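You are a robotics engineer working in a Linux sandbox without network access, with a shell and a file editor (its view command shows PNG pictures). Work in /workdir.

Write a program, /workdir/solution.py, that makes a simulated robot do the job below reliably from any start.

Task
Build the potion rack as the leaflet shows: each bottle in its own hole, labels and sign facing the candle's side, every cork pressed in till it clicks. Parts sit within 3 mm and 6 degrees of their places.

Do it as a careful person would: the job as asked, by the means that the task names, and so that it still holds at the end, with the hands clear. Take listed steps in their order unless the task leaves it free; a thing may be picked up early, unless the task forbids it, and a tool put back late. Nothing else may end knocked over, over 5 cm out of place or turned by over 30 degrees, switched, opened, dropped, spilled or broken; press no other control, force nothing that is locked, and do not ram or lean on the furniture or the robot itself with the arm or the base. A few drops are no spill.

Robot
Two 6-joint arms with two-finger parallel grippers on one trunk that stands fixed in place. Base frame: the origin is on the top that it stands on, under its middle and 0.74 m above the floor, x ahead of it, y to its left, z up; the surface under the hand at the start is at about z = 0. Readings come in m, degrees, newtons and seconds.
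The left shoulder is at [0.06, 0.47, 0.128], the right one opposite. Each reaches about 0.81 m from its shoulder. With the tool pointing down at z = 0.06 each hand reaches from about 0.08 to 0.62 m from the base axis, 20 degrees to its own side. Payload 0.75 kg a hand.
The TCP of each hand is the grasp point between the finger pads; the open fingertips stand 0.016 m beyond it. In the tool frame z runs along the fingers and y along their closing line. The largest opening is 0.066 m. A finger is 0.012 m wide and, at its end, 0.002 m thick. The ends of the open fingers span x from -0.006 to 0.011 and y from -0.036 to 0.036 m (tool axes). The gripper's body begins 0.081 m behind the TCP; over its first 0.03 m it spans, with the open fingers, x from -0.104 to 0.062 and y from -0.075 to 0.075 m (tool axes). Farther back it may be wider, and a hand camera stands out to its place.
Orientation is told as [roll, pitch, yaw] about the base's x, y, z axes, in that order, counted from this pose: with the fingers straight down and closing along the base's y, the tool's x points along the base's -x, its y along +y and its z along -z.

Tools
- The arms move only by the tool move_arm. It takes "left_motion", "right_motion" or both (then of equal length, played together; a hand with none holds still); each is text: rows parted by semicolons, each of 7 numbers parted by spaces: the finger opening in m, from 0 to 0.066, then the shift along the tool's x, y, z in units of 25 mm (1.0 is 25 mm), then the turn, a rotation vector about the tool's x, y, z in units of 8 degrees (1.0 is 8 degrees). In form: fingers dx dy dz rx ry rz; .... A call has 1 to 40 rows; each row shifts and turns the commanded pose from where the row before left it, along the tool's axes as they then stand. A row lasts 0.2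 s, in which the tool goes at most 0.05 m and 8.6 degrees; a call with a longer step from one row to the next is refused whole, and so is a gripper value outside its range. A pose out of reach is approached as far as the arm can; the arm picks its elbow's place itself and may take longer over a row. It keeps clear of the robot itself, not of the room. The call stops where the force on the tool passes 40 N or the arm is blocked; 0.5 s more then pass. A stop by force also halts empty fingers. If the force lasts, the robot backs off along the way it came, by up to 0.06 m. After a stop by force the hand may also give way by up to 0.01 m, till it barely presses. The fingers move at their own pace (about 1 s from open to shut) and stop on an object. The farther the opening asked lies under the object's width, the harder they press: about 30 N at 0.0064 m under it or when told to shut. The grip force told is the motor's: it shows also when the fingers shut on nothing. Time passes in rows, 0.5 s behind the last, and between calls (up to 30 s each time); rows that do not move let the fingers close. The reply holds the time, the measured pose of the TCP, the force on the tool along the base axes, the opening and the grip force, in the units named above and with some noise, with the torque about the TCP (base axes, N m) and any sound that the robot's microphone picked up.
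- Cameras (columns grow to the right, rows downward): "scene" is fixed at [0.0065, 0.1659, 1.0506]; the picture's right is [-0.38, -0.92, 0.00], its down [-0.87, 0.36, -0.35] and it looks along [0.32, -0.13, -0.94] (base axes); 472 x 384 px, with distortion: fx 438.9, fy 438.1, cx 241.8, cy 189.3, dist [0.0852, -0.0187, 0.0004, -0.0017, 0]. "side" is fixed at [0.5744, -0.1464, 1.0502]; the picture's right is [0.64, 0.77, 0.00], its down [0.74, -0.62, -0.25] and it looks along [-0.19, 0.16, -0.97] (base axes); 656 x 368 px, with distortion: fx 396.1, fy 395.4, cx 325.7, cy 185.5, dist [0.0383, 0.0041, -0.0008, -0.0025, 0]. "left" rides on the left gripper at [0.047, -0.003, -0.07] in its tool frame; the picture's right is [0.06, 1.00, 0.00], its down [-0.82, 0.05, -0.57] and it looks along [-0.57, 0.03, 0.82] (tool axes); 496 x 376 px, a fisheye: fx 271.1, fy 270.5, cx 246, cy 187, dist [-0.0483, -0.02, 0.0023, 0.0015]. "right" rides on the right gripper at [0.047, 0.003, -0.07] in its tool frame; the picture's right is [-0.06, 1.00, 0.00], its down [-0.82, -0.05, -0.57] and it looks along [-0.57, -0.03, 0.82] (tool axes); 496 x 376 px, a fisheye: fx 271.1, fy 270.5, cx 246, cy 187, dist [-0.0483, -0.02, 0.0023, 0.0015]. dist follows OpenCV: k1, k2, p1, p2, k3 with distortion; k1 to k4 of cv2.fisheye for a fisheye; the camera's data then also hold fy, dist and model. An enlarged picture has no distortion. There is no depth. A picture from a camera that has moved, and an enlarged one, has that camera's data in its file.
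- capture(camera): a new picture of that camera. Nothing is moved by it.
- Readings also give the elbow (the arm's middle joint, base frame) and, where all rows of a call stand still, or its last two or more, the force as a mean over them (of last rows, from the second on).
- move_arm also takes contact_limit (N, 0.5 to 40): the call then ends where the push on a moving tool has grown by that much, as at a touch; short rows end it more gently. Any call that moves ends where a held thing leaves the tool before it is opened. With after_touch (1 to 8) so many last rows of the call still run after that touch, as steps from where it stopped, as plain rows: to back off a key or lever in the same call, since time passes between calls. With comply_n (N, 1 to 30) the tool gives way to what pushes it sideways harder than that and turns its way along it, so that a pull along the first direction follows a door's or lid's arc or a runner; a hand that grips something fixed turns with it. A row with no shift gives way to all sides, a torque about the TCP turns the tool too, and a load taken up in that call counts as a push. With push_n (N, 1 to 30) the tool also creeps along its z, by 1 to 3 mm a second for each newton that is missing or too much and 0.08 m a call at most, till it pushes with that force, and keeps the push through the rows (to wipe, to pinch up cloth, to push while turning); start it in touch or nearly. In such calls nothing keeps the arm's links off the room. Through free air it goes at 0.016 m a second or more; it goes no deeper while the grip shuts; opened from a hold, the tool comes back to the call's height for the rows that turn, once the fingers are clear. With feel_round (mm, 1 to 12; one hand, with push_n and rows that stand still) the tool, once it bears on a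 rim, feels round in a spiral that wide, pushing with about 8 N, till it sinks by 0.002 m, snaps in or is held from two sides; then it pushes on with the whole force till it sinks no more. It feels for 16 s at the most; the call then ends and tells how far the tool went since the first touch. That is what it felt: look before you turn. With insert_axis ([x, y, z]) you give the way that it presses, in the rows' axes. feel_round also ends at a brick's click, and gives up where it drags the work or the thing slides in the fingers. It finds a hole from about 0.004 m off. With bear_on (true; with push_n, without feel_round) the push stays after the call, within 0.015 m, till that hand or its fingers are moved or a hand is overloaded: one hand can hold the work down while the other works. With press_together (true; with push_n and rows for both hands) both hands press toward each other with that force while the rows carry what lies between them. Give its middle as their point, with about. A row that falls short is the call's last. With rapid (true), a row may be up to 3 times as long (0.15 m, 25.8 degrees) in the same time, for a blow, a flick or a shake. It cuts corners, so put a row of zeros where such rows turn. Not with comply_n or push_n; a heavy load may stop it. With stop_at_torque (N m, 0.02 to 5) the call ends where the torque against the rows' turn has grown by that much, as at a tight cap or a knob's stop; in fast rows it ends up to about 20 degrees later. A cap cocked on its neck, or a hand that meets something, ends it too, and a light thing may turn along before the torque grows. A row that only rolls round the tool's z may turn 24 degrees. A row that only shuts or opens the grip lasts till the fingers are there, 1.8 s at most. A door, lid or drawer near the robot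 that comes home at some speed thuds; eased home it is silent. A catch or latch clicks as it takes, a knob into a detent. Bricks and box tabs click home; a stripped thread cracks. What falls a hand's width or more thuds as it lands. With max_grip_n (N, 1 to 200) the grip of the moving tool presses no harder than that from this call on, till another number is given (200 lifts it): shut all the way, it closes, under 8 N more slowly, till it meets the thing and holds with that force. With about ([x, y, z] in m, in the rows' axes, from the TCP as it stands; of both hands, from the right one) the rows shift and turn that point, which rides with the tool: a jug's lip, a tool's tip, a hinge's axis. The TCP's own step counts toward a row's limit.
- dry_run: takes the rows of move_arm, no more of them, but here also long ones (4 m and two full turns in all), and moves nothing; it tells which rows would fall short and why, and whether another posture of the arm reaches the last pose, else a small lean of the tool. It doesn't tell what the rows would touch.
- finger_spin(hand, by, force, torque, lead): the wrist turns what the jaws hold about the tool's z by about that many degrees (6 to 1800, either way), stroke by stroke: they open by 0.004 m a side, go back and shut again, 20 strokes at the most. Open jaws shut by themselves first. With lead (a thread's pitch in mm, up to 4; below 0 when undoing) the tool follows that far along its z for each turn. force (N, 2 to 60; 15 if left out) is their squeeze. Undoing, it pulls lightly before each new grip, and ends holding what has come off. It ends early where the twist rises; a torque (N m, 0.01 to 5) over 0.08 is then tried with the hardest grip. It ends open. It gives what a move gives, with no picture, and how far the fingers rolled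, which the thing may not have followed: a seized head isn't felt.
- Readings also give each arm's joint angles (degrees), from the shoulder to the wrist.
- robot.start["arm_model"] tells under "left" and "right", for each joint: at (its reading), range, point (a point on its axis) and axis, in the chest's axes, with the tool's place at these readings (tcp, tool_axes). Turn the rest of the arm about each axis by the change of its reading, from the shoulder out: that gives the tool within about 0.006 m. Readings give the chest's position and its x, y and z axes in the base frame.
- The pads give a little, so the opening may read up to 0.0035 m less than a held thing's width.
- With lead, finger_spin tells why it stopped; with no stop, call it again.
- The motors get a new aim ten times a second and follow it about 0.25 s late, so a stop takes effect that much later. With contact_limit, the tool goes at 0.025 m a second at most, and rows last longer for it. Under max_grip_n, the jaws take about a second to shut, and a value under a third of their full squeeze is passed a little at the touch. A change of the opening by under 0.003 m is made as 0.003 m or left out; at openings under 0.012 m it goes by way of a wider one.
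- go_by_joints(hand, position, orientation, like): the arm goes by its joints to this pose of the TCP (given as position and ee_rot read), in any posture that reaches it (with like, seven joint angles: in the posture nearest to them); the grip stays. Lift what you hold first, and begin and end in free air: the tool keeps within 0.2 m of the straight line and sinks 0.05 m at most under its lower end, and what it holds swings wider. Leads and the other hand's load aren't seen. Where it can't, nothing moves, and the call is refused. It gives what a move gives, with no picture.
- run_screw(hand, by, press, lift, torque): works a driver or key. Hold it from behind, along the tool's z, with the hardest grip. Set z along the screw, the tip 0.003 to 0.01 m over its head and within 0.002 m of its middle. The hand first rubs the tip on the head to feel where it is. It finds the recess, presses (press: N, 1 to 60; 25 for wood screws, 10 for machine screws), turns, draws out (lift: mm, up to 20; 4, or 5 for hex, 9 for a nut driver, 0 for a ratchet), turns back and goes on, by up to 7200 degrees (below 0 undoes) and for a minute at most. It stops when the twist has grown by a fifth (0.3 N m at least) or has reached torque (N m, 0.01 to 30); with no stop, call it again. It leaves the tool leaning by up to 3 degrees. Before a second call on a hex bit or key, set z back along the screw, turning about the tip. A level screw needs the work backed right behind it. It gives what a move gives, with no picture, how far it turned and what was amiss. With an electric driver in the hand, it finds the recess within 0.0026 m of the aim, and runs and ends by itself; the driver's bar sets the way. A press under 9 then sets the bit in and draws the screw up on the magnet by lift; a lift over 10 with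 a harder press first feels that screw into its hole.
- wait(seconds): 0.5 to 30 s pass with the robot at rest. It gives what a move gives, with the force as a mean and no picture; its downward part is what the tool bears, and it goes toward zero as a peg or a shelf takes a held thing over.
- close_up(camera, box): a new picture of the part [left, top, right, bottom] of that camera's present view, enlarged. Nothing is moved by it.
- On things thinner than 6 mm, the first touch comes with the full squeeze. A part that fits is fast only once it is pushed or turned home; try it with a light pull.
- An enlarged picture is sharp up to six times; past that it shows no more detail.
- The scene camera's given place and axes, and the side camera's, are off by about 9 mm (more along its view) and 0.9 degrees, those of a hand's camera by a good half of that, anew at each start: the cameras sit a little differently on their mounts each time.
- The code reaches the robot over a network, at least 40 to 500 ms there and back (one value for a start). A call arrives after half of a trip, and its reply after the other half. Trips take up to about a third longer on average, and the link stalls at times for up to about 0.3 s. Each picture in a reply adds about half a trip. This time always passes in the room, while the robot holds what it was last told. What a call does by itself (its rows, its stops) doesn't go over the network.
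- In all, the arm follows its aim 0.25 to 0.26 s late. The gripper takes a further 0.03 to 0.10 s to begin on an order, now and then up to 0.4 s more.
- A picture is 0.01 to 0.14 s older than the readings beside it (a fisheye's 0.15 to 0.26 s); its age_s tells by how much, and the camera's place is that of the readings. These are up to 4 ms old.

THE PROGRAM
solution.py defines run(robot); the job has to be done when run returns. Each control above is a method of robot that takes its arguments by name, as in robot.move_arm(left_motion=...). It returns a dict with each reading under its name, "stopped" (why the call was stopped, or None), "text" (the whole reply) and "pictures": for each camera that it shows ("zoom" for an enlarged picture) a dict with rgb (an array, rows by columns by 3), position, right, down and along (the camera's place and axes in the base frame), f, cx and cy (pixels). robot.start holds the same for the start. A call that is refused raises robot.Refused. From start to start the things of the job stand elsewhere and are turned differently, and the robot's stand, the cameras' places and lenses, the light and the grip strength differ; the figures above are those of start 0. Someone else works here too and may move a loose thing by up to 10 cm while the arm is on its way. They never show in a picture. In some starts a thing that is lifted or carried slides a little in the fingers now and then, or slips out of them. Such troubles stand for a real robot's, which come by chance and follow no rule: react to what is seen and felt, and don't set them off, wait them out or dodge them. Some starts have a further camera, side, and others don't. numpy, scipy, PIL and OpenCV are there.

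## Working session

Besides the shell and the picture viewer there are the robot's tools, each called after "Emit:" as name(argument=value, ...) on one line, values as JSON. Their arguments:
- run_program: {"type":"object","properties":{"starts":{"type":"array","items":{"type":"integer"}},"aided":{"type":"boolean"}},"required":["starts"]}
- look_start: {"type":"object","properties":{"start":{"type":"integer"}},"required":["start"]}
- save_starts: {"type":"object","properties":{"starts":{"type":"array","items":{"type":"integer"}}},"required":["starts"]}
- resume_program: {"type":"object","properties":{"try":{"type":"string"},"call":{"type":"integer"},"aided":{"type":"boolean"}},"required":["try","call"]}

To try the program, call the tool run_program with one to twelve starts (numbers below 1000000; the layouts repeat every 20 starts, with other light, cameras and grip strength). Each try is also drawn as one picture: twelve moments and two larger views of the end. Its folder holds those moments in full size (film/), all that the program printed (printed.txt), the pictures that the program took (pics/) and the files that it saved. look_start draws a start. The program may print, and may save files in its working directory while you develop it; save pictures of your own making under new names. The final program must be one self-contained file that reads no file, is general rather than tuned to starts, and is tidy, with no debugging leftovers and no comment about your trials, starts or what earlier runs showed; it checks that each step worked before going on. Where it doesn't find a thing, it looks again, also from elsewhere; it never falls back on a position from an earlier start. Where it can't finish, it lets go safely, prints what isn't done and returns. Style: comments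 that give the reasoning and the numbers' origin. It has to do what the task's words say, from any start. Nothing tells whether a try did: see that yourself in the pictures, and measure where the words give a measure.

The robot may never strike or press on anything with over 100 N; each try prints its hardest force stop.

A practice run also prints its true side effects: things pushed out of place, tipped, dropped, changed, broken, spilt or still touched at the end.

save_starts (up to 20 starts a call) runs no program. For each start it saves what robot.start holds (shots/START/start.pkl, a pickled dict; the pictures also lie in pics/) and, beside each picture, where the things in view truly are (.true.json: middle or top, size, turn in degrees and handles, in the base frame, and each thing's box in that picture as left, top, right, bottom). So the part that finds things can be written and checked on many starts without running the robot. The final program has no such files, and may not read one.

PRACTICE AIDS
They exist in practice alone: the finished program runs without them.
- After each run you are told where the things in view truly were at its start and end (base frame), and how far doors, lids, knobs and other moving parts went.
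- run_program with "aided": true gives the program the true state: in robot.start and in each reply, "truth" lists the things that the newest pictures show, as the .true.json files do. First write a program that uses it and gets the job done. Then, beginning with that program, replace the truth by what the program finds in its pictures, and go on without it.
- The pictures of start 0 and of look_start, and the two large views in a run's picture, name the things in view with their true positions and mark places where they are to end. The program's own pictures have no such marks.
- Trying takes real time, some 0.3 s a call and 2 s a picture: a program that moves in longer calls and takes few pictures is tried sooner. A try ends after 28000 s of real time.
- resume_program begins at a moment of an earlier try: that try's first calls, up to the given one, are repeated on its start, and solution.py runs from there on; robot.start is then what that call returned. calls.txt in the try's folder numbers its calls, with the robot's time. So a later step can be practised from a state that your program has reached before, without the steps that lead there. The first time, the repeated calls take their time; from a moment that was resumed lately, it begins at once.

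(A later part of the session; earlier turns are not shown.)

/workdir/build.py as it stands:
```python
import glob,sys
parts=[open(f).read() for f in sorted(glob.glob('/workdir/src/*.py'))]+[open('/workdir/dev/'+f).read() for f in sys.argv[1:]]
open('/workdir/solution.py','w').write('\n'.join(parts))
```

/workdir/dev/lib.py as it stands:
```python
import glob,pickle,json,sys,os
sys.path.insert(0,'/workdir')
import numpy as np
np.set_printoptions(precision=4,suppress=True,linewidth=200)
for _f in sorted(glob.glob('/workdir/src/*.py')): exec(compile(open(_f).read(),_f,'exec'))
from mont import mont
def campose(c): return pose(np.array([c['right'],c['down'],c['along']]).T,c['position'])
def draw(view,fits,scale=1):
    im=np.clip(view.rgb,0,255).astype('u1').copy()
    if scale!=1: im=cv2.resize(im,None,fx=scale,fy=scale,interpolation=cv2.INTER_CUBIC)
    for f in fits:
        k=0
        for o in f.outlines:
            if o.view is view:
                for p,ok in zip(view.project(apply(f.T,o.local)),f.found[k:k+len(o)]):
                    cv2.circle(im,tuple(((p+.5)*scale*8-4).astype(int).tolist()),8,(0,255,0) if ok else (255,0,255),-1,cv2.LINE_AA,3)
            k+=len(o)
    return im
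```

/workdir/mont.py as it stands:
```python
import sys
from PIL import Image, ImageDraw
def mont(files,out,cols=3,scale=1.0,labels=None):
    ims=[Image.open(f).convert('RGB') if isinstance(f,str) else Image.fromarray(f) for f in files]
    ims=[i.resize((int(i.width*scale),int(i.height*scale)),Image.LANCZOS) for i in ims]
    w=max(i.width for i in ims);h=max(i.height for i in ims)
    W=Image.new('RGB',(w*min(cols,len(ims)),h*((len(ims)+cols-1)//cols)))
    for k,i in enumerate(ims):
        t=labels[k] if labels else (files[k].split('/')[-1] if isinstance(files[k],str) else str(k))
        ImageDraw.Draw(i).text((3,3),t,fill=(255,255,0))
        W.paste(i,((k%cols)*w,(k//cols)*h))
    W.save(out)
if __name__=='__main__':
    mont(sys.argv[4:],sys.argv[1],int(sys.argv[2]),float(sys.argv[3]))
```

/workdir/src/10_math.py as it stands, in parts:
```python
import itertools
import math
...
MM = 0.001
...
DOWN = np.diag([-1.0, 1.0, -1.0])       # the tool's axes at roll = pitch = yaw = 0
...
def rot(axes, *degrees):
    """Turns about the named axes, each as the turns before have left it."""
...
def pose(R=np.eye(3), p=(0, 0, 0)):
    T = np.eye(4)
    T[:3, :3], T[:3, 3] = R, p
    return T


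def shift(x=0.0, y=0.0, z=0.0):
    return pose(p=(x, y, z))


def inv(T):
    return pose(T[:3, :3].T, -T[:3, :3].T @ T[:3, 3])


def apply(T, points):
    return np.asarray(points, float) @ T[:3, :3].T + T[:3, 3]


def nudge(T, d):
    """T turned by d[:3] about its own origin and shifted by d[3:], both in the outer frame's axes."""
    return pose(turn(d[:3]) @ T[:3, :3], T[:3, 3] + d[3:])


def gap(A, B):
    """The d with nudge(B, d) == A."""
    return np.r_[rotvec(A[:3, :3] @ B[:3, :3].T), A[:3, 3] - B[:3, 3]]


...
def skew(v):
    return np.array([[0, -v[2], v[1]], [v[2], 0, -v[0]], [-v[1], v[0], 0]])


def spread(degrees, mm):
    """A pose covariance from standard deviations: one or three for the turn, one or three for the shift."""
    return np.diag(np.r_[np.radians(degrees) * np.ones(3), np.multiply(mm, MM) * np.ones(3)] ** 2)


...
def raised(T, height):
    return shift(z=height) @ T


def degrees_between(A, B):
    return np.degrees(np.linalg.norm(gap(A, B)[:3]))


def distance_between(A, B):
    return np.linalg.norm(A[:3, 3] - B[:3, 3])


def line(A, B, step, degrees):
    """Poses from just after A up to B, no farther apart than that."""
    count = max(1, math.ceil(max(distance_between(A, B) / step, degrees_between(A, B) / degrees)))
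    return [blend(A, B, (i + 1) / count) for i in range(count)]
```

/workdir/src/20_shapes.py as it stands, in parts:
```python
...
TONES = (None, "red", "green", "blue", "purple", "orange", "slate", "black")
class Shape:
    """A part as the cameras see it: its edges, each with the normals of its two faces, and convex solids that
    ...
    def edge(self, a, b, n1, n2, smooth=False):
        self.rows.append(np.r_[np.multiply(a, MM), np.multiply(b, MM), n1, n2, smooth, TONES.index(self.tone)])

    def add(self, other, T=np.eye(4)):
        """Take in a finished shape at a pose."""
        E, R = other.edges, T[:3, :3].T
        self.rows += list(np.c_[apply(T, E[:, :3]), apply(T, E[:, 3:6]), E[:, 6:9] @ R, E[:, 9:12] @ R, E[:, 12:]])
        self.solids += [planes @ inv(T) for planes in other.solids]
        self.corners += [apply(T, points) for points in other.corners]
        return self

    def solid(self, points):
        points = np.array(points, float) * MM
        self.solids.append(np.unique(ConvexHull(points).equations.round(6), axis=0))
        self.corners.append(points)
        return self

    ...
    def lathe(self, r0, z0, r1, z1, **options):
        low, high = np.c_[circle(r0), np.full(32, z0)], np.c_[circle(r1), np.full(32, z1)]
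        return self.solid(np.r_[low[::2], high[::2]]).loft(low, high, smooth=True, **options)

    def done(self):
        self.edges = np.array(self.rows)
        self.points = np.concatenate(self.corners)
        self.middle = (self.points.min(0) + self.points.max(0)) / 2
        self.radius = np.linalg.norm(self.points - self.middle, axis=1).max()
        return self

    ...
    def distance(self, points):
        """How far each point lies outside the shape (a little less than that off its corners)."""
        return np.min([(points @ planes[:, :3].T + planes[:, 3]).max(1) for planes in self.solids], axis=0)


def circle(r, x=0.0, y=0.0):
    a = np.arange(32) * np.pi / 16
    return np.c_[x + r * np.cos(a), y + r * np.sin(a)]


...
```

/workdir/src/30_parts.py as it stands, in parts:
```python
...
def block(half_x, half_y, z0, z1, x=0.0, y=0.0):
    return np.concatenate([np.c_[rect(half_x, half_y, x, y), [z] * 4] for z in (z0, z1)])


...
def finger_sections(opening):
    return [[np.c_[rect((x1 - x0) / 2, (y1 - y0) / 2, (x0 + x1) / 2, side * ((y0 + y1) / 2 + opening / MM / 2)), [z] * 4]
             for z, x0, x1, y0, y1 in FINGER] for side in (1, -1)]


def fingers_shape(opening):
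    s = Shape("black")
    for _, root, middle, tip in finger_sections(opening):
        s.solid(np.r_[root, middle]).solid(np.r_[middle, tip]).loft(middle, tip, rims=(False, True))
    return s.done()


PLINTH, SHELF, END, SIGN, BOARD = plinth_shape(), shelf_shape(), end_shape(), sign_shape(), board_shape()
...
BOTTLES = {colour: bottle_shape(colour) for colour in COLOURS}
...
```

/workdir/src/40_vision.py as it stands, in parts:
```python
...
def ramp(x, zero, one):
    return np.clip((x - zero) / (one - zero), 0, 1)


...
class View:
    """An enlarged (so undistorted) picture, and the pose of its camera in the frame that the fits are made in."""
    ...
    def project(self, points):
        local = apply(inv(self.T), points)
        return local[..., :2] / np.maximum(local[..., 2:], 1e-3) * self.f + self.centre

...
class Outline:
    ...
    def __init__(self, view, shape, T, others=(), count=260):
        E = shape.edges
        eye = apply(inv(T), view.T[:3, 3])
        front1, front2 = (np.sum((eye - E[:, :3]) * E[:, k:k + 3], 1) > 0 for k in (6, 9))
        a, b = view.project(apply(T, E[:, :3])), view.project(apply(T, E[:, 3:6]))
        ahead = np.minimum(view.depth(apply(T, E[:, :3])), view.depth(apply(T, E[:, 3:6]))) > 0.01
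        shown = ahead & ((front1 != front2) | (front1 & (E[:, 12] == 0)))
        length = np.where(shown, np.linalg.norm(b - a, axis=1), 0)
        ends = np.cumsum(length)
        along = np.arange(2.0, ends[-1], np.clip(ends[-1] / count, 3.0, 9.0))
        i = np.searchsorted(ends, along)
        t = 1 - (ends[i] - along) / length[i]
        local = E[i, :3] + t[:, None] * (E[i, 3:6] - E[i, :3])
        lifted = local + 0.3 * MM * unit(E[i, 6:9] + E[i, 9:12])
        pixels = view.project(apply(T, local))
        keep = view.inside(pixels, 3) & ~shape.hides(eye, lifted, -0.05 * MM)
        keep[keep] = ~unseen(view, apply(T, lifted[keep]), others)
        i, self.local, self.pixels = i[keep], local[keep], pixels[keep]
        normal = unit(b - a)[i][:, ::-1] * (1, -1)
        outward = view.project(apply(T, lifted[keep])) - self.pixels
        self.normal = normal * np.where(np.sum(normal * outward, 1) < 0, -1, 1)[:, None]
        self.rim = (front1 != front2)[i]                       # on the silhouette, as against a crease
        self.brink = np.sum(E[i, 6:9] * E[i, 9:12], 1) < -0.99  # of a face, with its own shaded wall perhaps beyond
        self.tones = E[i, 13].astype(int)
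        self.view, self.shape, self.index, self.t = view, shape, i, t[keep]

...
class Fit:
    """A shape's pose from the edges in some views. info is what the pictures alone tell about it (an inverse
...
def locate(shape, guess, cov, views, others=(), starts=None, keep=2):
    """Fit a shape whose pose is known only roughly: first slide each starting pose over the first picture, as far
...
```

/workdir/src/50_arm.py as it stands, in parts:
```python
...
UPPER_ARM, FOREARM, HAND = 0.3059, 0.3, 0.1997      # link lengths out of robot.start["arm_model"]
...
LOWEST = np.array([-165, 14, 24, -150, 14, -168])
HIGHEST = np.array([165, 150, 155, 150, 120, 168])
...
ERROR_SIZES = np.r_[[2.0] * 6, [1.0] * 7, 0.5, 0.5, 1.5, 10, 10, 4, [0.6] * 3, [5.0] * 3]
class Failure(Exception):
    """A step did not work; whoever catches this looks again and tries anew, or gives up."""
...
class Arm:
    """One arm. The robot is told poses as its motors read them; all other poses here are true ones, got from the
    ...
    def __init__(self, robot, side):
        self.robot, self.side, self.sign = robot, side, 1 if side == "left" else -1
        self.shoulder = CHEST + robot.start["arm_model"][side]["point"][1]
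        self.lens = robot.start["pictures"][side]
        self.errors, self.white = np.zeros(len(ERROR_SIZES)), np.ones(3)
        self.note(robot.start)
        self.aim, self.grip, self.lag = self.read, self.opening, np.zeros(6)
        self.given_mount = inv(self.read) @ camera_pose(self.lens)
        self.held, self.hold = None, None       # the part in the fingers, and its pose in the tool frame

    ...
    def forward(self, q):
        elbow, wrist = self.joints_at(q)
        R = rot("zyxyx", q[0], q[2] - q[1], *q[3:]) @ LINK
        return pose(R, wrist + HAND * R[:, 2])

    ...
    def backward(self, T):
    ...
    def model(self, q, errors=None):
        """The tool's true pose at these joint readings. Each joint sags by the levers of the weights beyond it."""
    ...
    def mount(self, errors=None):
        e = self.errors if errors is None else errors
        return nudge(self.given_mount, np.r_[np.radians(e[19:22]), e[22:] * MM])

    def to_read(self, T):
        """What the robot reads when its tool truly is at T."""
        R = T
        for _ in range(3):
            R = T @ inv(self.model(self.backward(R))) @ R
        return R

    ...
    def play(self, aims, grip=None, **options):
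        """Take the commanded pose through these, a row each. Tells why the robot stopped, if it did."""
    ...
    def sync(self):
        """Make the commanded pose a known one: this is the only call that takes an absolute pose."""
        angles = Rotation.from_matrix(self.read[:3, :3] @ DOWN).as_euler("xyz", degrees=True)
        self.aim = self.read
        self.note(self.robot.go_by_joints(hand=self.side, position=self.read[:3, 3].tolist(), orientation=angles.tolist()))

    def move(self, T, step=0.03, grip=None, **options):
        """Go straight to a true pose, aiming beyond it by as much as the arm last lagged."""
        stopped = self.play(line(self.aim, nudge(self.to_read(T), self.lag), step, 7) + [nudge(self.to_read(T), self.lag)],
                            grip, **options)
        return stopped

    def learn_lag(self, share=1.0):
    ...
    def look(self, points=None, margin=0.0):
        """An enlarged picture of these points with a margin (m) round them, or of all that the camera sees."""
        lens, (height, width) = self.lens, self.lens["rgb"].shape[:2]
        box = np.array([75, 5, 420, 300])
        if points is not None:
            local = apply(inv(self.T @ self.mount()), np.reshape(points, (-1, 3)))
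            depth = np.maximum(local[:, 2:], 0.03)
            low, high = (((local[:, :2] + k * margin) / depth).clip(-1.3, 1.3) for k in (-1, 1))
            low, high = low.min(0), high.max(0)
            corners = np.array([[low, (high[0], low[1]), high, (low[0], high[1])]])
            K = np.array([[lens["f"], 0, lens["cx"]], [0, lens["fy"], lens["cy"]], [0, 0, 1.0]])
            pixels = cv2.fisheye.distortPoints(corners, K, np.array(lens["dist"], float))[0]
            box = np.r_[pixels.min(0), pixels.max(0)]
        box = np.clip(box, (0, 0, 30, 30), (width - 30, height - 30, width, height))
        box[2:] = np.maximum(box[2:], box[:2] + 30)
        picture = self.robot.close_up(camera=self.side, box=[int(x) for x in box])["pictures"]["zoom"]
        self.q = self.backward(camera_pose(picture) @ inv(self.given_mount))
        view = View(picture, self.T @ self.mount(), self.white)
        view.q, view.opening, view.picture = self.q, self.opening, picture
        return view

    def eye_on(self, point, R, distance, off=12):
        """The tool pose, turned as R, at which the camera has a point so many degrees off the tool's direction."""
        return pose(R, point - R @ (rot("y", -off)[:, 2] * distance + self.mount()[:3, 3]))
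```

View /workdir/pics/m.png

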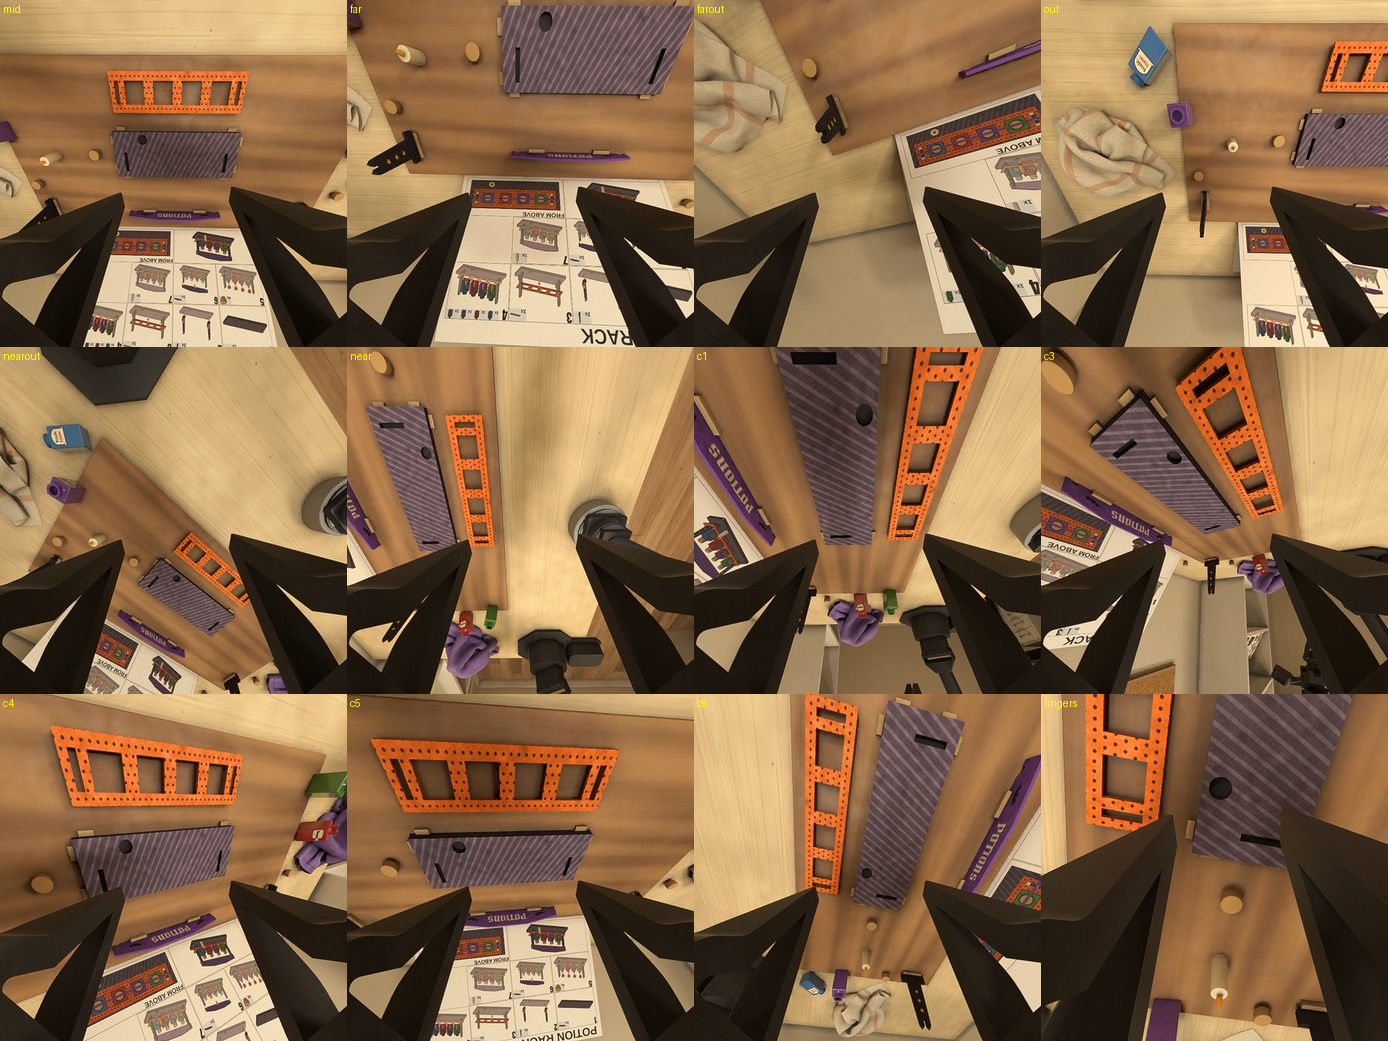

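```bash
cd /workdir && cat > src/55_calibrate.py <<'E'

# ------------------------------------------------------------------ finding the readings' errors

def seen_from(cov, eye, T):
    """The covariance of a camera's pose as that of a thing at T which the camera sees."""
    A = np.eye(6)
    A[3:, :3] = -skew(T[:3, 3] - eye[:3, 3])
    return A @ cov @ A.T


def fingers_in(view):
    """The fingers as they hide things in this view."""
    return fingers_shape(view.opening), view.T @ inv(view.mount)


class Calibration:
    """Fits an arm's error model to sightings of its own fingers and of things whose places are known."""

    def __init__(self, arm):
        self.arm, self.sightings, self.cov = arm, [], np.diag(ERROR_SIZES ** 2)

    def camera(self, q, errors):
        """The camera's pose in the room or, with no joint readings given, in the tool frame."""
        return self.arm.mount(errors) if q is None else self.arm.model(q, errors) @ self.arm.mount(errors)

    def slopes(self, q, T):
        """How a thing at T seems to move in the camera's eyes when each error grows by one."""
        now = self.camera(q, self.arm.errors)
        steps = self.arm.errors + 0.01 * np.eye(len(ERROR_SIZES))
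        return np.array([gap(now @ inv(self.camera(q, e)) @ T, T) for e in steps]).T / 0.01

    def sight(self, view, shape, T, in_hand=False, others=()):
        """Look for a shape that stands at T, and keep the sighting if it is a clear one."""
        q = None if in_hand else view.q
        view.mount = self.arm.mount()
        view.T = self.camera(q, self.arm.errors)
        J, noise = self.slopes(q, T), seen_from(spread(0.06, 0.2), view.T, T)
        fit = locate(shape, T, 3 * (J @ self.cov @ J.T + noise), [view], others if in_hand else [fingers_in(view), *others])
        if fit.support > 0.7 and fit.count > 40:
            soften = np.linalg.inv(np.eye(6) + fit.info @ noise)
            self.sightings.append((q, T, view.T, fit.T, soften @ fit.info, soften @ fit.pull))
            self.solve()
        return fit

    def solve(self):
        for _ in range(2):
            A = np.diag(ERROR_SIZES ** -2.0)
            b = -A @ self.arm.errors
            for q, T, eye, seen, info, pull in self.sightings:
                off = gap(eye @ inv(self.camera(q, self.arm.errors)) @ T, seen)
                J, weight = self.slopes(q, T), 1 / math.sqrt(1 + off @ info @ off / 30)
                A += weight * J.T @ info @ J
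                b += weight * J.T @ (pull - info @ off)
            self.cov = np.linalg.inv(A)
            self.arm.errors = self.arm.errors + self.cov @ b
E
sed -i 's/view.q, view.opening, view.picture = self.q, self.opening, picture/view.q, view.opening, view.mount, view.picture = self.q, self.opening, self.mount(), picture/' src/50_arm.py
cat >> dev/lib.py <<'E'
class FakeRobot:
    def __init__(s,start): s.start=start
def mkview(arm,q,opening,pic):
    v=View(pic,arm.model(q)@arm.mount(),arm.white); v.q,v.opening,v.mount,v.picture=q,opening,arm.mount(),pic; return v
def fmt(d): return np.r_[np.degrees(d[:3]),d[3:]*1000].round(2)
E
cat > dev/c1.py <<'E'
from lib import *
import time
D=pickle.load(open('runs/010_start4/log.pkl','rb')); P=shift(.335,-.065,0)
FIX=Shape().add(PLINTH,shift(z=.021)).add(SHELF,shift(-.098,0,.016)).add(BOARD,shift(.02,0,.008)).done()
ims=[]
for side in('right','left'):
    a=Arm(FakeRobot(D['start']),side); c=Calibration(a); V=[(t,mkview(a,q,o,p)) for s,t,q,o,p in D['views'] if s==side]; t0=time.time()
    v=dict(V)['fingers']; f=c.sight(v,fingers_shape(v.opening),np.eye(4),True); print('fingers',f.support,a.errors[19:])
    V=[x for x in V if x[0]!='fingers']; V.sort(key=lambda x:x[0][0]!='c')
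    for t,v in V:
        f=c.sight(v,FIX,P); print(t,'%.2f'%f.support,f.count,fmt(gap(f.T,P)))
    print(a.errors.round(1),time.time()-t0)
    for t,v in V:
        v.T=a.model(v.q)@a.mount(); f=Fit(FIX,P,spread(.5,2),[v],[fingers_in(v)]); print('  ',t,'%.2f'%f.support,fmt(gap(f.T,P))); ims.append(draw(v,[f]))
mont([ims[i] for i in(0,2,5,8)],'pics/m.png',4,.8)
E
python dev/c1.py
```

```text
fingers 0.9215686274509803 [ 0.1709 -0.0486  0.0159  3.4485 -0.004  -5.4837]
c1 0.99 283 [ 0.04  1.09 -4.04 -5.18 -1.3  -0.06]
c3 0.95 322 [ 0.5   0.4   0.23 -3.91  2.04  2.51]
c4 0.99 451 [-0.02  0.08  0.   -0.31 -0.54 -0.63]
c5 0.97 382 [-0.08  0.11  0.01 -0.85 -0.56  0.15]
c6 0.99 391 [ 0.13  0.13  0.02 -0.81 -0.54 -0.63]
mid 0.99 301 [-0.03  0.08 -0.01  0.24  0.35 -0.92]
far 0.97 193 [ 0.08  0.03  0.   -0.03  0.27  0.06]
farout 0.98 97 [-0.08 -0.14 -0.04  1.41 -0.42 -0.11]
out 0.99 189 [ 0.04 -0.04  0.02 -0.54 -0.    0.8 ]
nearout 0.98 192 [ 0.09 -0.04 -0.02  0.15  0.24  0.96]
near 1.00 276 [-0.07 -0.17  0.09  0.28 -0.11  0.85]
home 0.98 163 [ 0.03  0.01 -0.03 -0.17  0.02  0.36]
[ 0.1  0.6  0.2 -0.3  0.2 -3.8 -0.1 -0.5 -0.1 -0.3  0.  -0.  -0.1  0.  -0.2  0.1  0.6 -0.5 -1.8  0.1 -0.2 -0.1  4.1 -3.4 -6. ] 1.3609724044799805
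   c1 0.99 [-0.11 -0.13  0.01  0.03  0.1   0.08]
   c3 0.95 [-0.01  0.    0.03  0.17 -0.13 -0.09]
   c4 0.99 [ 0.06 -0.02  0.    0.04  0.24 -0.13]
   c5 0.96 [-0.06 -0.04 -0.08 -0.25 -0.    0.51]
   c6 0.99 [ 0.1  -0.04 -0.01 -0.17 -0.23 -0.25]
   mid 0.99 [ 0.02  0.07 -0.01  0.11  0.07 -0.27]
   far 0.97 [ 0.13  0.    0.   -0.06  0.13  0.12]
   farout 0.97 [ 0.01 -0.07 -0.08  1.04  0.01  0.3 ]
   out 0.95 [ 0.1  -0.03  0.01 -0.44 -0.27  0.16]
   nearout 0.98 [-0.01  0.05 -0.08 -0.01  0.24  0.01]
   near 1.00 [-0.29 -0.08  0.16 -0.43  0.07  1.47]
   home 0.98 [ 0.03 -0.01 -0.06 -0.1  -0.11  0.35]
fingers 0.967741935483871 [ 0.5095  0.5486 -0.3125 -0.8981 -1.6769  7.3038]
c1 0.97 354 [ 1.64 -0.13 -0.29 -3.11  2.21 -7.04]
c3 0.96 407 [-0.08 -0.03  0.12  2.95 -2.66  3.85]
c4 0.97 321 [ 0.14  0.07 -0.2  -0.28 -0.45 -1.03]
c5 0.98 339 [-0.08 -0.18  0.04  3.42 -0.14  2.91]
c6 1.00 663 [-0.17  0.07 -0.01  0.16  0.19  0.61]
far 0.94 120 [-0.11  0.18 -0.17 -1.22 -2.27  1.59]
farout 1.00 97 [ 0.09 -0.06 -0.07 -0.37  0.89 -0.65]
out 0.93 79 [-0.18  0.05 -0.04 -0.16 -0.01  2.43]
nearout 0.96 111 [ 0.07  0.09 -0.03 -1.38  0.65 -0.37]
near 0.96 182 [-0.16  0.09 -0.14 -1.73 -1.47  0.34]
home 0.90 72 [ 0.06  0.05  0.03  0.09  0.89 -0.31]
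[ 0.3 -0.1  1.2 -1.9 -1.3  0.8 -0.3  0.5 -0.5 -0.7 -0.6  0.   0.2  0.1 -0.6  0.2 -1.6 -1.4 -2.2  0.5  0.7 -0.3  1.2 -2.9  7. ] 1.2223286628723145
   c1 0.97 [ 0.03 -0.19  0.07 -0.54 -0.02 -0.77]
   c3 0.96 [ 0.01 -0.01  0.1  -0.61  0.58 -0.  ]
   c4 0.97 [ 0.05  0.03 -0.1  -0.33 -1.05 -0.37]
   c5 0.97 [-0.03  0.04  0.02  0.22  0.09  0.46]
   c6 1.00 [-0.2  -0.05  0.09  0.78  0.17  0.12]
   far 0.94 [ 0.12  0.09 -0.13 -0.27 -1.28 -0.49]
   farout 1.00 [ 0.02  0.   -0.18 -0.21 -0.09 -0.06]
   out 0.94 [-0.14  0.11 -0.11 -0.62  0.61  1.48]
   nearout 0.97 [ 0.15  0.09  0.08 -1.18  1.14  0.09]
   near 0.97 [ 0.14  0.09 -0.13 -2.07 -0.25  1.82]
   home 0.95 [-0.14  0.01 -0.03 -0.33  1.8   1.02]
```

View /workdir/pics/m.png

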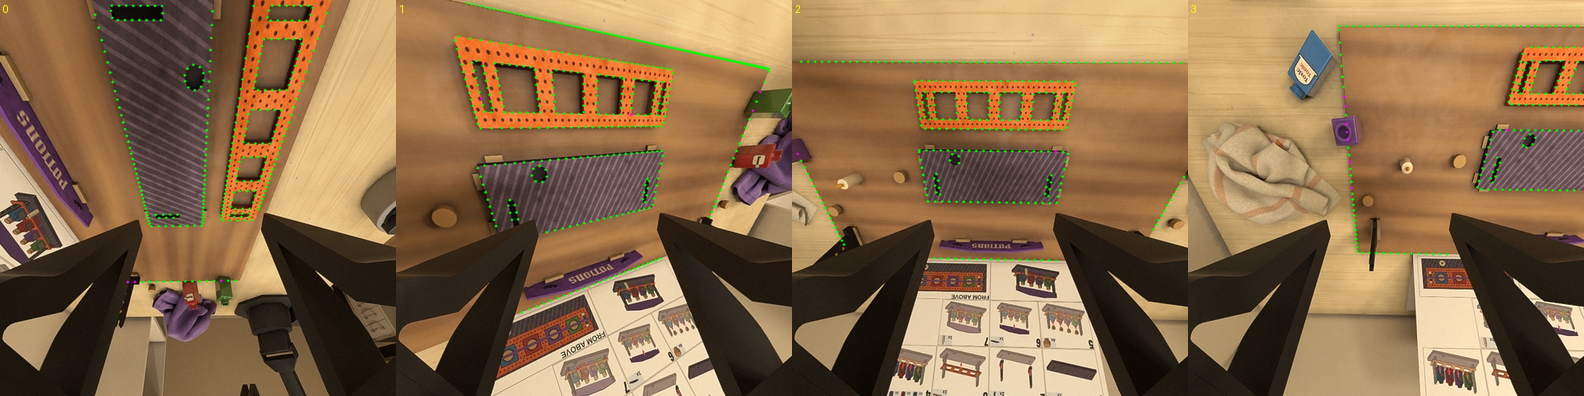

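```bash
cd /workdir && python - <<'E'
s=open('src/20_shapes.py').read()
s=s.replace('''        self.rows.append(np.r_[np.multiply(a, MM), np.multiply(b, MM), n1, n2, smooth, TONES.index(self.tone)])
''','''        """Long edges are kept in pieces, so that those outside a picture can be left out."""
        stops = np.linspace(a, b, 2 + int(np.linalg.norm(np.subtract(b, a)) / 47)) * MM
        self.rows += [np.r_[p, q, n1, n2, smooth, TONES.index(self.tone)] for p, q in zip(stops, stops[1:])]
''')
s=s.replace("self.edges = np.array(self.rows)\n","self.edges = np.array(self.rows).reshape(-1, 14)\n")
open('src/20_shapes.py','w').write(s)
s=open('src/40_vision.py').read()
s=s.replace("        shown = ahead & ((front1","        framed = np.all((np.maximum(a, b) > 0) & (np.minimum(a, b) < view.size), axis=1)\n        shown = ahead & framed & ((front1")
open('src/40_vision.py','w').write(s)
E
cat > dev/c2.py <<'E'
from lib import *
D=pickle.load(open('runs/010_start4/log.pkl','rb')); P=shift(.335,-.065,0)
FIX=Shape().add(PLINTH,shift(z=.021)).add(SHELF,shift(-.098,0,.016)).add(BOARD,shift(.02,0,.008)).done()
ims=[]
for side in('right',):
    a=Arm(FakeRobot(D['start']),side); c=Calibration(a); V=[(t,mkview(a,q,o,p)) for s,t,q,o,p in D['views'] if s==side]
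    v=dict(V)['fingers']; f=c.sight(v,fingers_shape(v.opening),np.eye(4),True)
    V=[x for x in V if x[0]!='fingers']; V.sort(key=lambda x:x[0][0]!='c')
    for t,v in V: f=c.sight(v,FIX,P)
    for t,v in V:
        v.T=a.model(v.q)@a.mount(); f=Fit(FIX,P,spread(.5,2),[v],[fingers_in(v)]); print('  ',t,'%.2f'%f.support,f.count,fmt(gap(f.T,P)))
        if t in('far','farout','near','nearout'):
            im=draw(v,[]); Q=apply(P,[(.1845,.21,0),(.1845,-.21,0),(.1845+.135,-.21,.265),(.1845+.135,.21,.265)])
            def poly(Q,c): cv2.polylines(im,[v.project(np.concatenate([np.linspace(a,b,20) for a,b in zip(Q,np.roll(Q,-1,0))])).astype('i4')],True,c)
            if t[0]=='f': poly(Q,(255,0,0))
            else:
                poly(np.c_[circle(50),[0]*32]*MM,(255,0,0)); poly(np.c_[circle(100,60,-470),[0]*32]*MM,(255,0,0))
            ims.append(im)
mont(ims,'pics/m.png',4,.8)
E
python dev/c2.py
```

```text
   c1 0.99 331 [-0.09 -0.02  0.    0.01  0.12 -0.18]
   c3 0.97 300 [-0.03  0.02  0.03  0.1  -0.18 -0.01]
   c4 0.99 349 [ 0.03 -0.02  0.01  0.02  0.18 -0.09]
   c5 0.96 367 [-0.04 -0.01 -0.09 -0.25 -0.04  0.47]
   c6 0.99 329 [ 0.12 -0.    0.   -0.2  -0.26 -0.13]
   mid 0.99 296 [ 0.02  0.1  -0.    0.1   0.05 -0.26]
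   far 0.97 236 [ 0.11  0.01  0.02 -0.1   0.19  0.08]
   farout 0.98 181 [ 0.01 -0.09 -0.08  1.01  0.11  0.26]
   out 0.98 208 [ 0.25 -0.23 -0.07 -0.47  0.11  0.01]
   nearout 0.98 196 [ 0.01  0.06 -0.09 -0.04  0.17  0.04]
   near 0.99 242 [-0.29 -0.05  0.05 -0.18 -0.06  1.22]
   home 0.98 186 [ 0.05 -0.08 -0.08 -0.08  0.07  0.15]
```

View /workdir/pics/m.png

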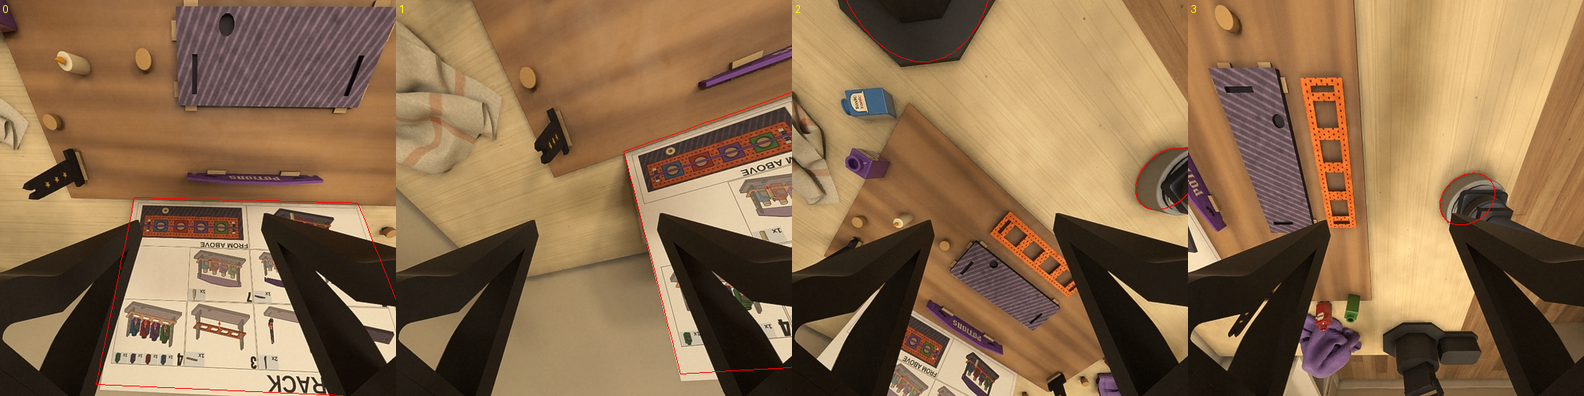

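```bash
cd /workdir && cat > src/60_room.py <<'E'

# ------------------------------------------------------------------ keeping clear of things

def skin(sections, step):
    """Points, about step mm apart, on the walls between four-cornered sections."""
    points = []
    for low, high in zip(sections, sections[1:]):
        for t in np.linspace(0, 1, 2 + int(np.abs(high - low).max() / step)):
            ring = low + t * (high - low)
            for a, b in zip(ring, np.roll(ring, -1, 0)):
                points += list(np.linspace(a, b, 1 + int(np.linalg.norm(b - a) / step), endpoint=False))
    return np.array(points) * MM


def box_skin(corners, step):
    low, high = corners[:4], corners[4:]
    return skin([0 * low + low.mean(0), low, high, 0 * high + high.mean(0)], step)


# The gripper's body in the tool frame: rail, camera with its stalk, the larger camera housing, motor and wrist.
BODY = [block(30, 75, -102, -81), block(16, 10, -97, -72, 46), block(22, 30, -132, -86, -84),
        block(38, 30, -225, -102)]
BODY_POINTS = np.concatenate([box_skin(corners, 16) for corners in BODY])
BODY_ROOM = 7 * MM      # the body is farther from what the camera measures than the fingers are, and less well known
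HAND_SHAPE = Shape().solid(np.concatenate(BODY + [block(8, 36, 15, 16)])).done()


@functools.lru_cache(maxsize=None)
def hand_points(opening):
    """Points on the hand, and how much more room than the fingertips each of them needs."""
    fingers = np.concatenate([skin(sections[k], step) for sections in finger_sections(opening)
                              for k, step in ((slice(0, 3), 9), (slice(2, 4), 4))])
    return np.r_[fingers, BODY_POINTS], np.r_[ramp(fingers[:, 2], 0, -0.06) * 3 * MM, [BODY_ROOM] * len(BODY_POINTS)]


def furniture(plinth):
    """What stands fixed round the plinth, as (shape, pose)."""
    leaflet = Shape().solid([(x, y, z) for y in (-212, 212) for x, z in ((183, -21), (318, 246), (380, -21))])
    holders = Shape()
    for y in (-290, 290):
        holders.solid(block(21, 11, -13, -3, 125, y))
    for y in (-64, 64):
        holders.solid(block(10, 17, -13, -3, 135, y))
    robot = Shape().lathe(52, 0, 52, 20).lathe(45, 0, 45, 900)
    for y in (-470, 470):
        robot.solid(np.r_[np.c_[circle(115, 60, y), [0] * 32], np.c_[circle(80, 60, y), [170] * 32]][::4])
    return [(leaflet.done(), plinth), (holders.done(), plinth), (robot.done(), np.eye(4)), (PLINTH, plinth),
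            (BOARD, plinth @ BOARD_AT)]


class Obstacles:
    def __init__(self, things):
        self.things = [(shape, inv(T), *self.bounds(apply(T, shape.points))) for shape, T in things]

    @staticmethod
    def bounds(points, margin=0.03):
        return points.min(0) - margin, points.max(0) + margin

    def clearance(self, points, room=0.0):
        """The least distance from the points to the table or a thing, told up to about 2 cm."""
        room = np.broadcast_to(room, len(points))
        least, (low, high) = min(0.02, (points[:, 2] - room).min()), self.bounds(points, 0)
        for shape, back, start, end in self.things:
            if np.all(high > start) and np.all(low < end):
                near = np.all((points > start) & (points < end), axis=1)
                if near.any():
                    least = min(least, (shape.distance(apply(back, points[near])) - room[near]).min())
        return least

    def hand(self, T, opening):
        points, room = hand_points(round(opening, 3))
        return self.clearance(apply(T, points), room)


def strain(q):
    """A cost that grows as joints near their limits, and is infinite past them."""
    spare = np.minimum(q - LOWEST, HIGHEST - q)
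    return math.inf if spare.min() <= 0 else float(np.sum(ramp(spare, 20, 0) ** 2))


def lifted(arm, T, height):
    """T brought up to a height, and drawn towards the shoulder as far as the arm's reach demands."""
    T = raised(T, max(0, height - T[2, 3]))
    wrist = T[:3, 3] - HAND * T[:3, 2] - arm.shoulder
    within = math.sqrt(max(0.59 ** 2 - wrist[2] ** 2, 0.01)) / np.linalg.norm(wrist[:2])
    return shift(*wrist[:2] * (min(within, 1) - 1)) @ T


def route(arm, goal, obstacles):
    """Legs of a free way to the goal: up, across by the joints (which also unwinds the wrist), and down."""
    def clearance(poses):
        least = min(obstacles.hand(T, arm.opening) for T in poses)
        if arm.held is not None:
            least = min(least, *(obstacles.clearance(apply(T @ arm.hold, arm.held.kind.skin)) for T in poses))
        return least

    def by_joints(A, B):
        a, b = arm.backward(A), arm.backward(B)
        count = 1 + int(max(np.abs(b - a)[:3].max() / 3, np.abs(b - a).max() / 6))
        return [arm.forward(a + (b - a) * (i + 1) / count) for i in range(count)]

    start, best = arm.T, (-math.inf, None)
    tight = min(clearance([start]), clearance([goal]), 4 * MM) - 1 * MM
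    for detour, height in itertools.product((False, True), (0, 0.12, 0.16, 0.2, 0.24, 0.28, 0.32)):
        A, B = lifted(arm, start, height), lifted(arm, goal, height)
        stops = [A, lifted(arm, arm.home, height), B] if detour else [A, B]
        if any(math.isinf(strain(arm.backward(T))) for T in stops[1:]):
            continue
        legs = [line(start, A, 0.02, 7), *(by_joints(*pair) for pair in zip(stops, stops[1:])), line(B, goal, 0.02, 7)]
        # On the move the arm trails and sags by up to 15 mm.
        spare = min(clearance(sum(legs[1:-1], [A])) - 0.017, clearance(legs[0] + legs[-1]) - tight)
        best = max(best, (spare, legs), key=lambda option: option[0])
        if spare >= 0:
            break
    if best[0] < -0.012:
        raise Failure("no free way for the " + arm.side + " hand")
    return best[1]
E
sed -i 's/^import itertools/import functools\nimport itertools/' src/10_math.py
python - <<'E'
s=open('src/50_arm.py').read()
s=s.replace("        self.held, self.hold = None, None ","        self.home = pose(DOWN, (0.24, 0.36 * self.sign, 0.24))\n        self.held, self.hold = None, None ")
s=s.replace('''        stopped = self.play(line(self.aim, nudge(self.to_read(T), self.lag), step, 7) + [nudge(self.to_read(T), self.lag)],
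                            grip, **options)
        return stopped
''','''        aim = nudge(self.to_read(T), self.lag)
        return self.play(line(self.aim, aim, step, 7) + [aim], grip, **options)

    def follow(self, legs):
        """Go along lists of true poses, with a still row after each so that the corners aren't cut."""
        self.lag = np.zeros(6)
        aims = [self.to_read(T) for leg in legs if degrees_between(leg[0], leg[-1]) + 1e3 * distance_between(leg[0], leg[-1]) > 0.1
                or leg is legs[-1] for T in leg + leg[-1:]]
        return self.play(aims + aims[-1:])
''')
open('src/50_arm.py','w').write(s)
s=open('src/30_parts.py').read()
s+='''# Where the kit is laid out on its board, from the middle of the plinth's top.
BOARD_AT, SHELF_AT, SIGN_AT = shift(0.02, 0, -0.013), shift(-0.098, 0, -0.005), shift(0.135, 0, -0.013)
END_AT = {side: shift(0.125, 0.29 * side, -0.013) for side in (1, -1)}
'''
open('src/30_parts.py','w').write(s)
E
cat > dev/e2.py <<'E'
import pickle
def fmt(d): return np.r_[np.degrees(d[:3]),d[3:]*1000].round(2)
def run(robot):
    L,R=Arm(robot,'left'),Arm(robot,'right'); out={'start':robot.start,'views':[]}
    tr=robot.start['truth']; c=[t for t in tr if 'plinth' in t['name']][0]['centre']; P=shift(c[0],c[1],.021)
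    FIX=Shape().add(PLINTH).add(SHELF,SHELF_AT).add(BOARD,BOARD_AT).done()
    O=Obstacles(furniture(P)+[(END,P@END_AT[1]),(END,P@END_AT[-1]),(SIGN,P@SIGN_AT)]+[(BOTTLES['red'],shift(*t['centre'][:2],.008)) for t in tr if 'bottle' in t['name'] or 'candle' in t['name']])
    def go(a,T):
        r=a.follow(route(a,T,O))
        if r: print('STOP',r)
    def keep(a,tag,v): out['views'].append((a.side,tag,v.T,v.opening,v.picture,v.mount)); return v
    for a in (L,R): a.sync(); go(a,a.home)
    try:
      for a in (R,L):
        s=a.sign; C=Calibration(a); a.fingers(.03); f=C.sight(a.look(apply(a.T,[[0,0,0.0]]),0.04),fingers_shape(a.opening),np.eye(4),True); a.fingers(.066)
        for yaw,t,roll,d in((0,20,-10,.26),(0,0,-30,.28),(-60,40,0,.3),(-90,20,0,.28),(80,-5,0,.28)):
            go(a,a.eye_on(apply(P,(-.035,s*.06,0)),rot('zyx',s*yaw,-t,s*roll)@DOWN,d,8)); f=C.sight(a.look(),FIX,P); print(f.support,fmt(gap(f.T,P)))
        def view(tag,p,rad,d,n=3):
            opts=[]
            for yaw in range(0,360,30):
                for t in (20,35,50):
                    T=a.eye_on(p,rot('zy',yaw,-t)@DOWN,d+rad,15)
                    if strain(a.backward(T))<1 and O.hand(T,.066)>.015: opts.append((yaw,t,T))
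            for k in np.linspace(0,len(opts)-1,n).astype(int):
                try: go(a,opts[k][2]); keep(a,tag,a.look([p],rad))
                except Failure as e: print(e)
        for t in tr:
            p=np.array(t['centre'])
            if p[1]*s>0.05:
                if 'bottle' in t['name'] and p[0]<.3: view('bottle %.3f %.3f %.3f %d'%(*p,t['yaw']),p,.04,.14)
                if 'candle' in t['name']: view('candle %.3f %.3f %.3f'%tuple(p),p,.035,.14)
        view('end%d'%s,apply(P@END_AT[s],(0,0,.06)),.07,.16,4)
        view('sign',apply(P@SIGN_AT,(0,s*.06,.02)),.06,.14,2)
        go(a,a.home)
    finally: pickle.dump(out,open('log.pkl','wb'))
E
python build.py e2.py; python -c "import solution"
```

```text
(no output)
```

Emit:
run_program(starts=[0], aided=true)

```text
start 0: the program ran to its end; ended at 216 s after 77 calls; force stops 0; side effects: none; picture: runs/011_start0/film.png
truly, at the start (base frame, m): rack end middle [0.46, 0.275, 0.069], turned -90.0 degrees; rack end middle [0.46, -0.305, 0.069], turned -90.0 degrees; holed shelf middle [0.237, -0.015, 0.018], turned -90.0 degrees; potion bottle middle [0.574, 0.299, 0.033], turned -45.0 degrees; potion bottle middle [0.211, -0.394, 0.033], turned -139.0 degrees; potion bottle middle [0.264, 0.26, 0.041], turned 153.0 degrees; potion bottle middle [0.486, -0.163, 0.041], turned -86.0 degrees; potions sign middle [0.47, -0.015, 0.027], turned -90.0 degrees; resin candle middle [0.563, -0.291, 0.03], turned 22.0 degrees; cork stopper middle [0.171, -0.088, 0.01], turned 13.0 degrees; cork stopper middle [0.219, -0.275, 0.018], turned 14.0 degrees; cork stopper middle [0.374, 0.2, 0.018], turned 121.0 degrees; cork stopper middle [0.305, -0.228, 0.018], turned 58.0 degrees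; potion rack plinth middle [0.335, -0.015, 0.015], turned -90.0 degrees; potion project board middle [0.355, -0.015, 0.008], turned -90.0 degrees; potion leaflet middle [0.616, -0.015, 0.133], turned -90.0 degrees
truly, at the end (base frame, m): rack end middle [0.46, 0.275, 0.069], turned -90.0 degrees; rack end middle [0.46, -0.305, 0.069], turned -90.0 degrees; holed shelf middle [0.237, -0.015, 0.018], turned -90.0 degrees; potion bottle middle [0.574, 0.299, 0.033], turned -45.0 degrees; potion bottle middle [0.211, -0.394, 0.033], turned -139.0 degrees; potion bottle middle [0.264, 0.26, 0.041], turned 153.0 degrees; potion bottle middle [0.486, -0.163, 0.041], turned -86.0 degrees; potions sign middle [0.47, -0.015, 0.027], turned -90.0 degrees; resin candle middle [0.563, -0.291, 0.03], turned 22.0 degrees; cork stopper middle [0.171, -0.088, 0.01], turned 13.0 degrees; cork stopper middle [0.219, -0.275, 0.018], turned 14.0 degrees; cork stopper middle [0.374, 0.2, 0.018], turned 121.0 degrees; cork stopper middle [0.305, -0.228, 0.018], turned 58.0 degrees; purple t-shirt middle [0.333, 0.479, 0.032], its own corners (two of the hem, then the upper outer ends) [[0.254, 0.475, 0.001], [0.326, 0.483, 0.001], [0.382, 0.381, 0.001], [0.278, 0.556, 0.001]], the middle of its top edge [0.417, 0.457, 0.005], 20% lying open; cotton napkin middle [0.354, -0.488, 0.023], its own corners [[0.36, -0.498, 0.001], [0.314, -0.585, 0.001], [0.379, -0.514, 0.001], [0.401, -0.366, 0.001]], 21% lying open; potion rack plinth middle [0.335, -0.015, 0.015], turned -90.0 degrees
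0.967948717948718 [ 2.44 -0.38 -0.27 -6.15 13.33  8.58]
0.9838709677419355 [-0.47 -0.08 -0.62  1.52 -6.44 -7.8 ]
0.9230769230769231 [-0.05 -0.34 -0.1   0.97  0.43  5.56]
0.984375 [ 0.31  0.04  0.06 -0.18  1.59  0.23]
0.9963503649635036 [ 0.13  0.31  0.06 -1.85 -0.7  -0.3 ]
STOP stopped in row 7 (right hand): the arm was blocked; the commanded pose is now the measured one
0.9742120343839542 [-0.87 -0.12  2.84  3.92 -4.14  2.46]
0.9808306709265175 [ 0.86  0.57 -0.33 -7.25 -1.32 -4.68]
0.9353448275862069 [-0.29 -0.24  0.    0.14 -1.51  5.3 ]
0.9803149606299213 [ 0.08 -0.08 -0.01 -0.69 -1.74 -0.04]
0.9851301115241635 [-0.15  0.13 -0.03 -1.2   1.54  0.4 ]
```

```bash
cd /workdir && python - <<'E'
import sys; sys.path.insert(0,'dev')
from lib import *
D=pickle.load(open('runs/011_start0/log.pkl','rb'))
V=D['views']
mont([v[4]['rgb'] for v in V],'pics/m.png',7,0.45,[f'{i} {v[1]}' for i,v in enumerate(V)])
E
cut -c1-150 runs/011_start0/calls.txt | sed -n 18,40p
```

```text
18 46.9 s move_arm
19 49.2 s move_arm
20 49.3 s close_up
21 58.0 s move_arm
22 61.2 s move_arm
23 61.4 s close_up
24 64.9 s move_arm
25 65.0 s close_up
26 72.7 s move_arm
27 72.8 s close_up
28 79.0 s move_arm
29 79.1 s close_up
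30 86.4 s move_arm
31 86.6 s close_up
32 90.5 s move_arm
33 90.6 s close_up
34 96.1 s move_arm
35 96.2 s close_up
36 98.2 s move_arm
37 98.4 s close_up
38 107.1 s move_arm
39 107.2 s close_up
40 112.0 s move_arm
```

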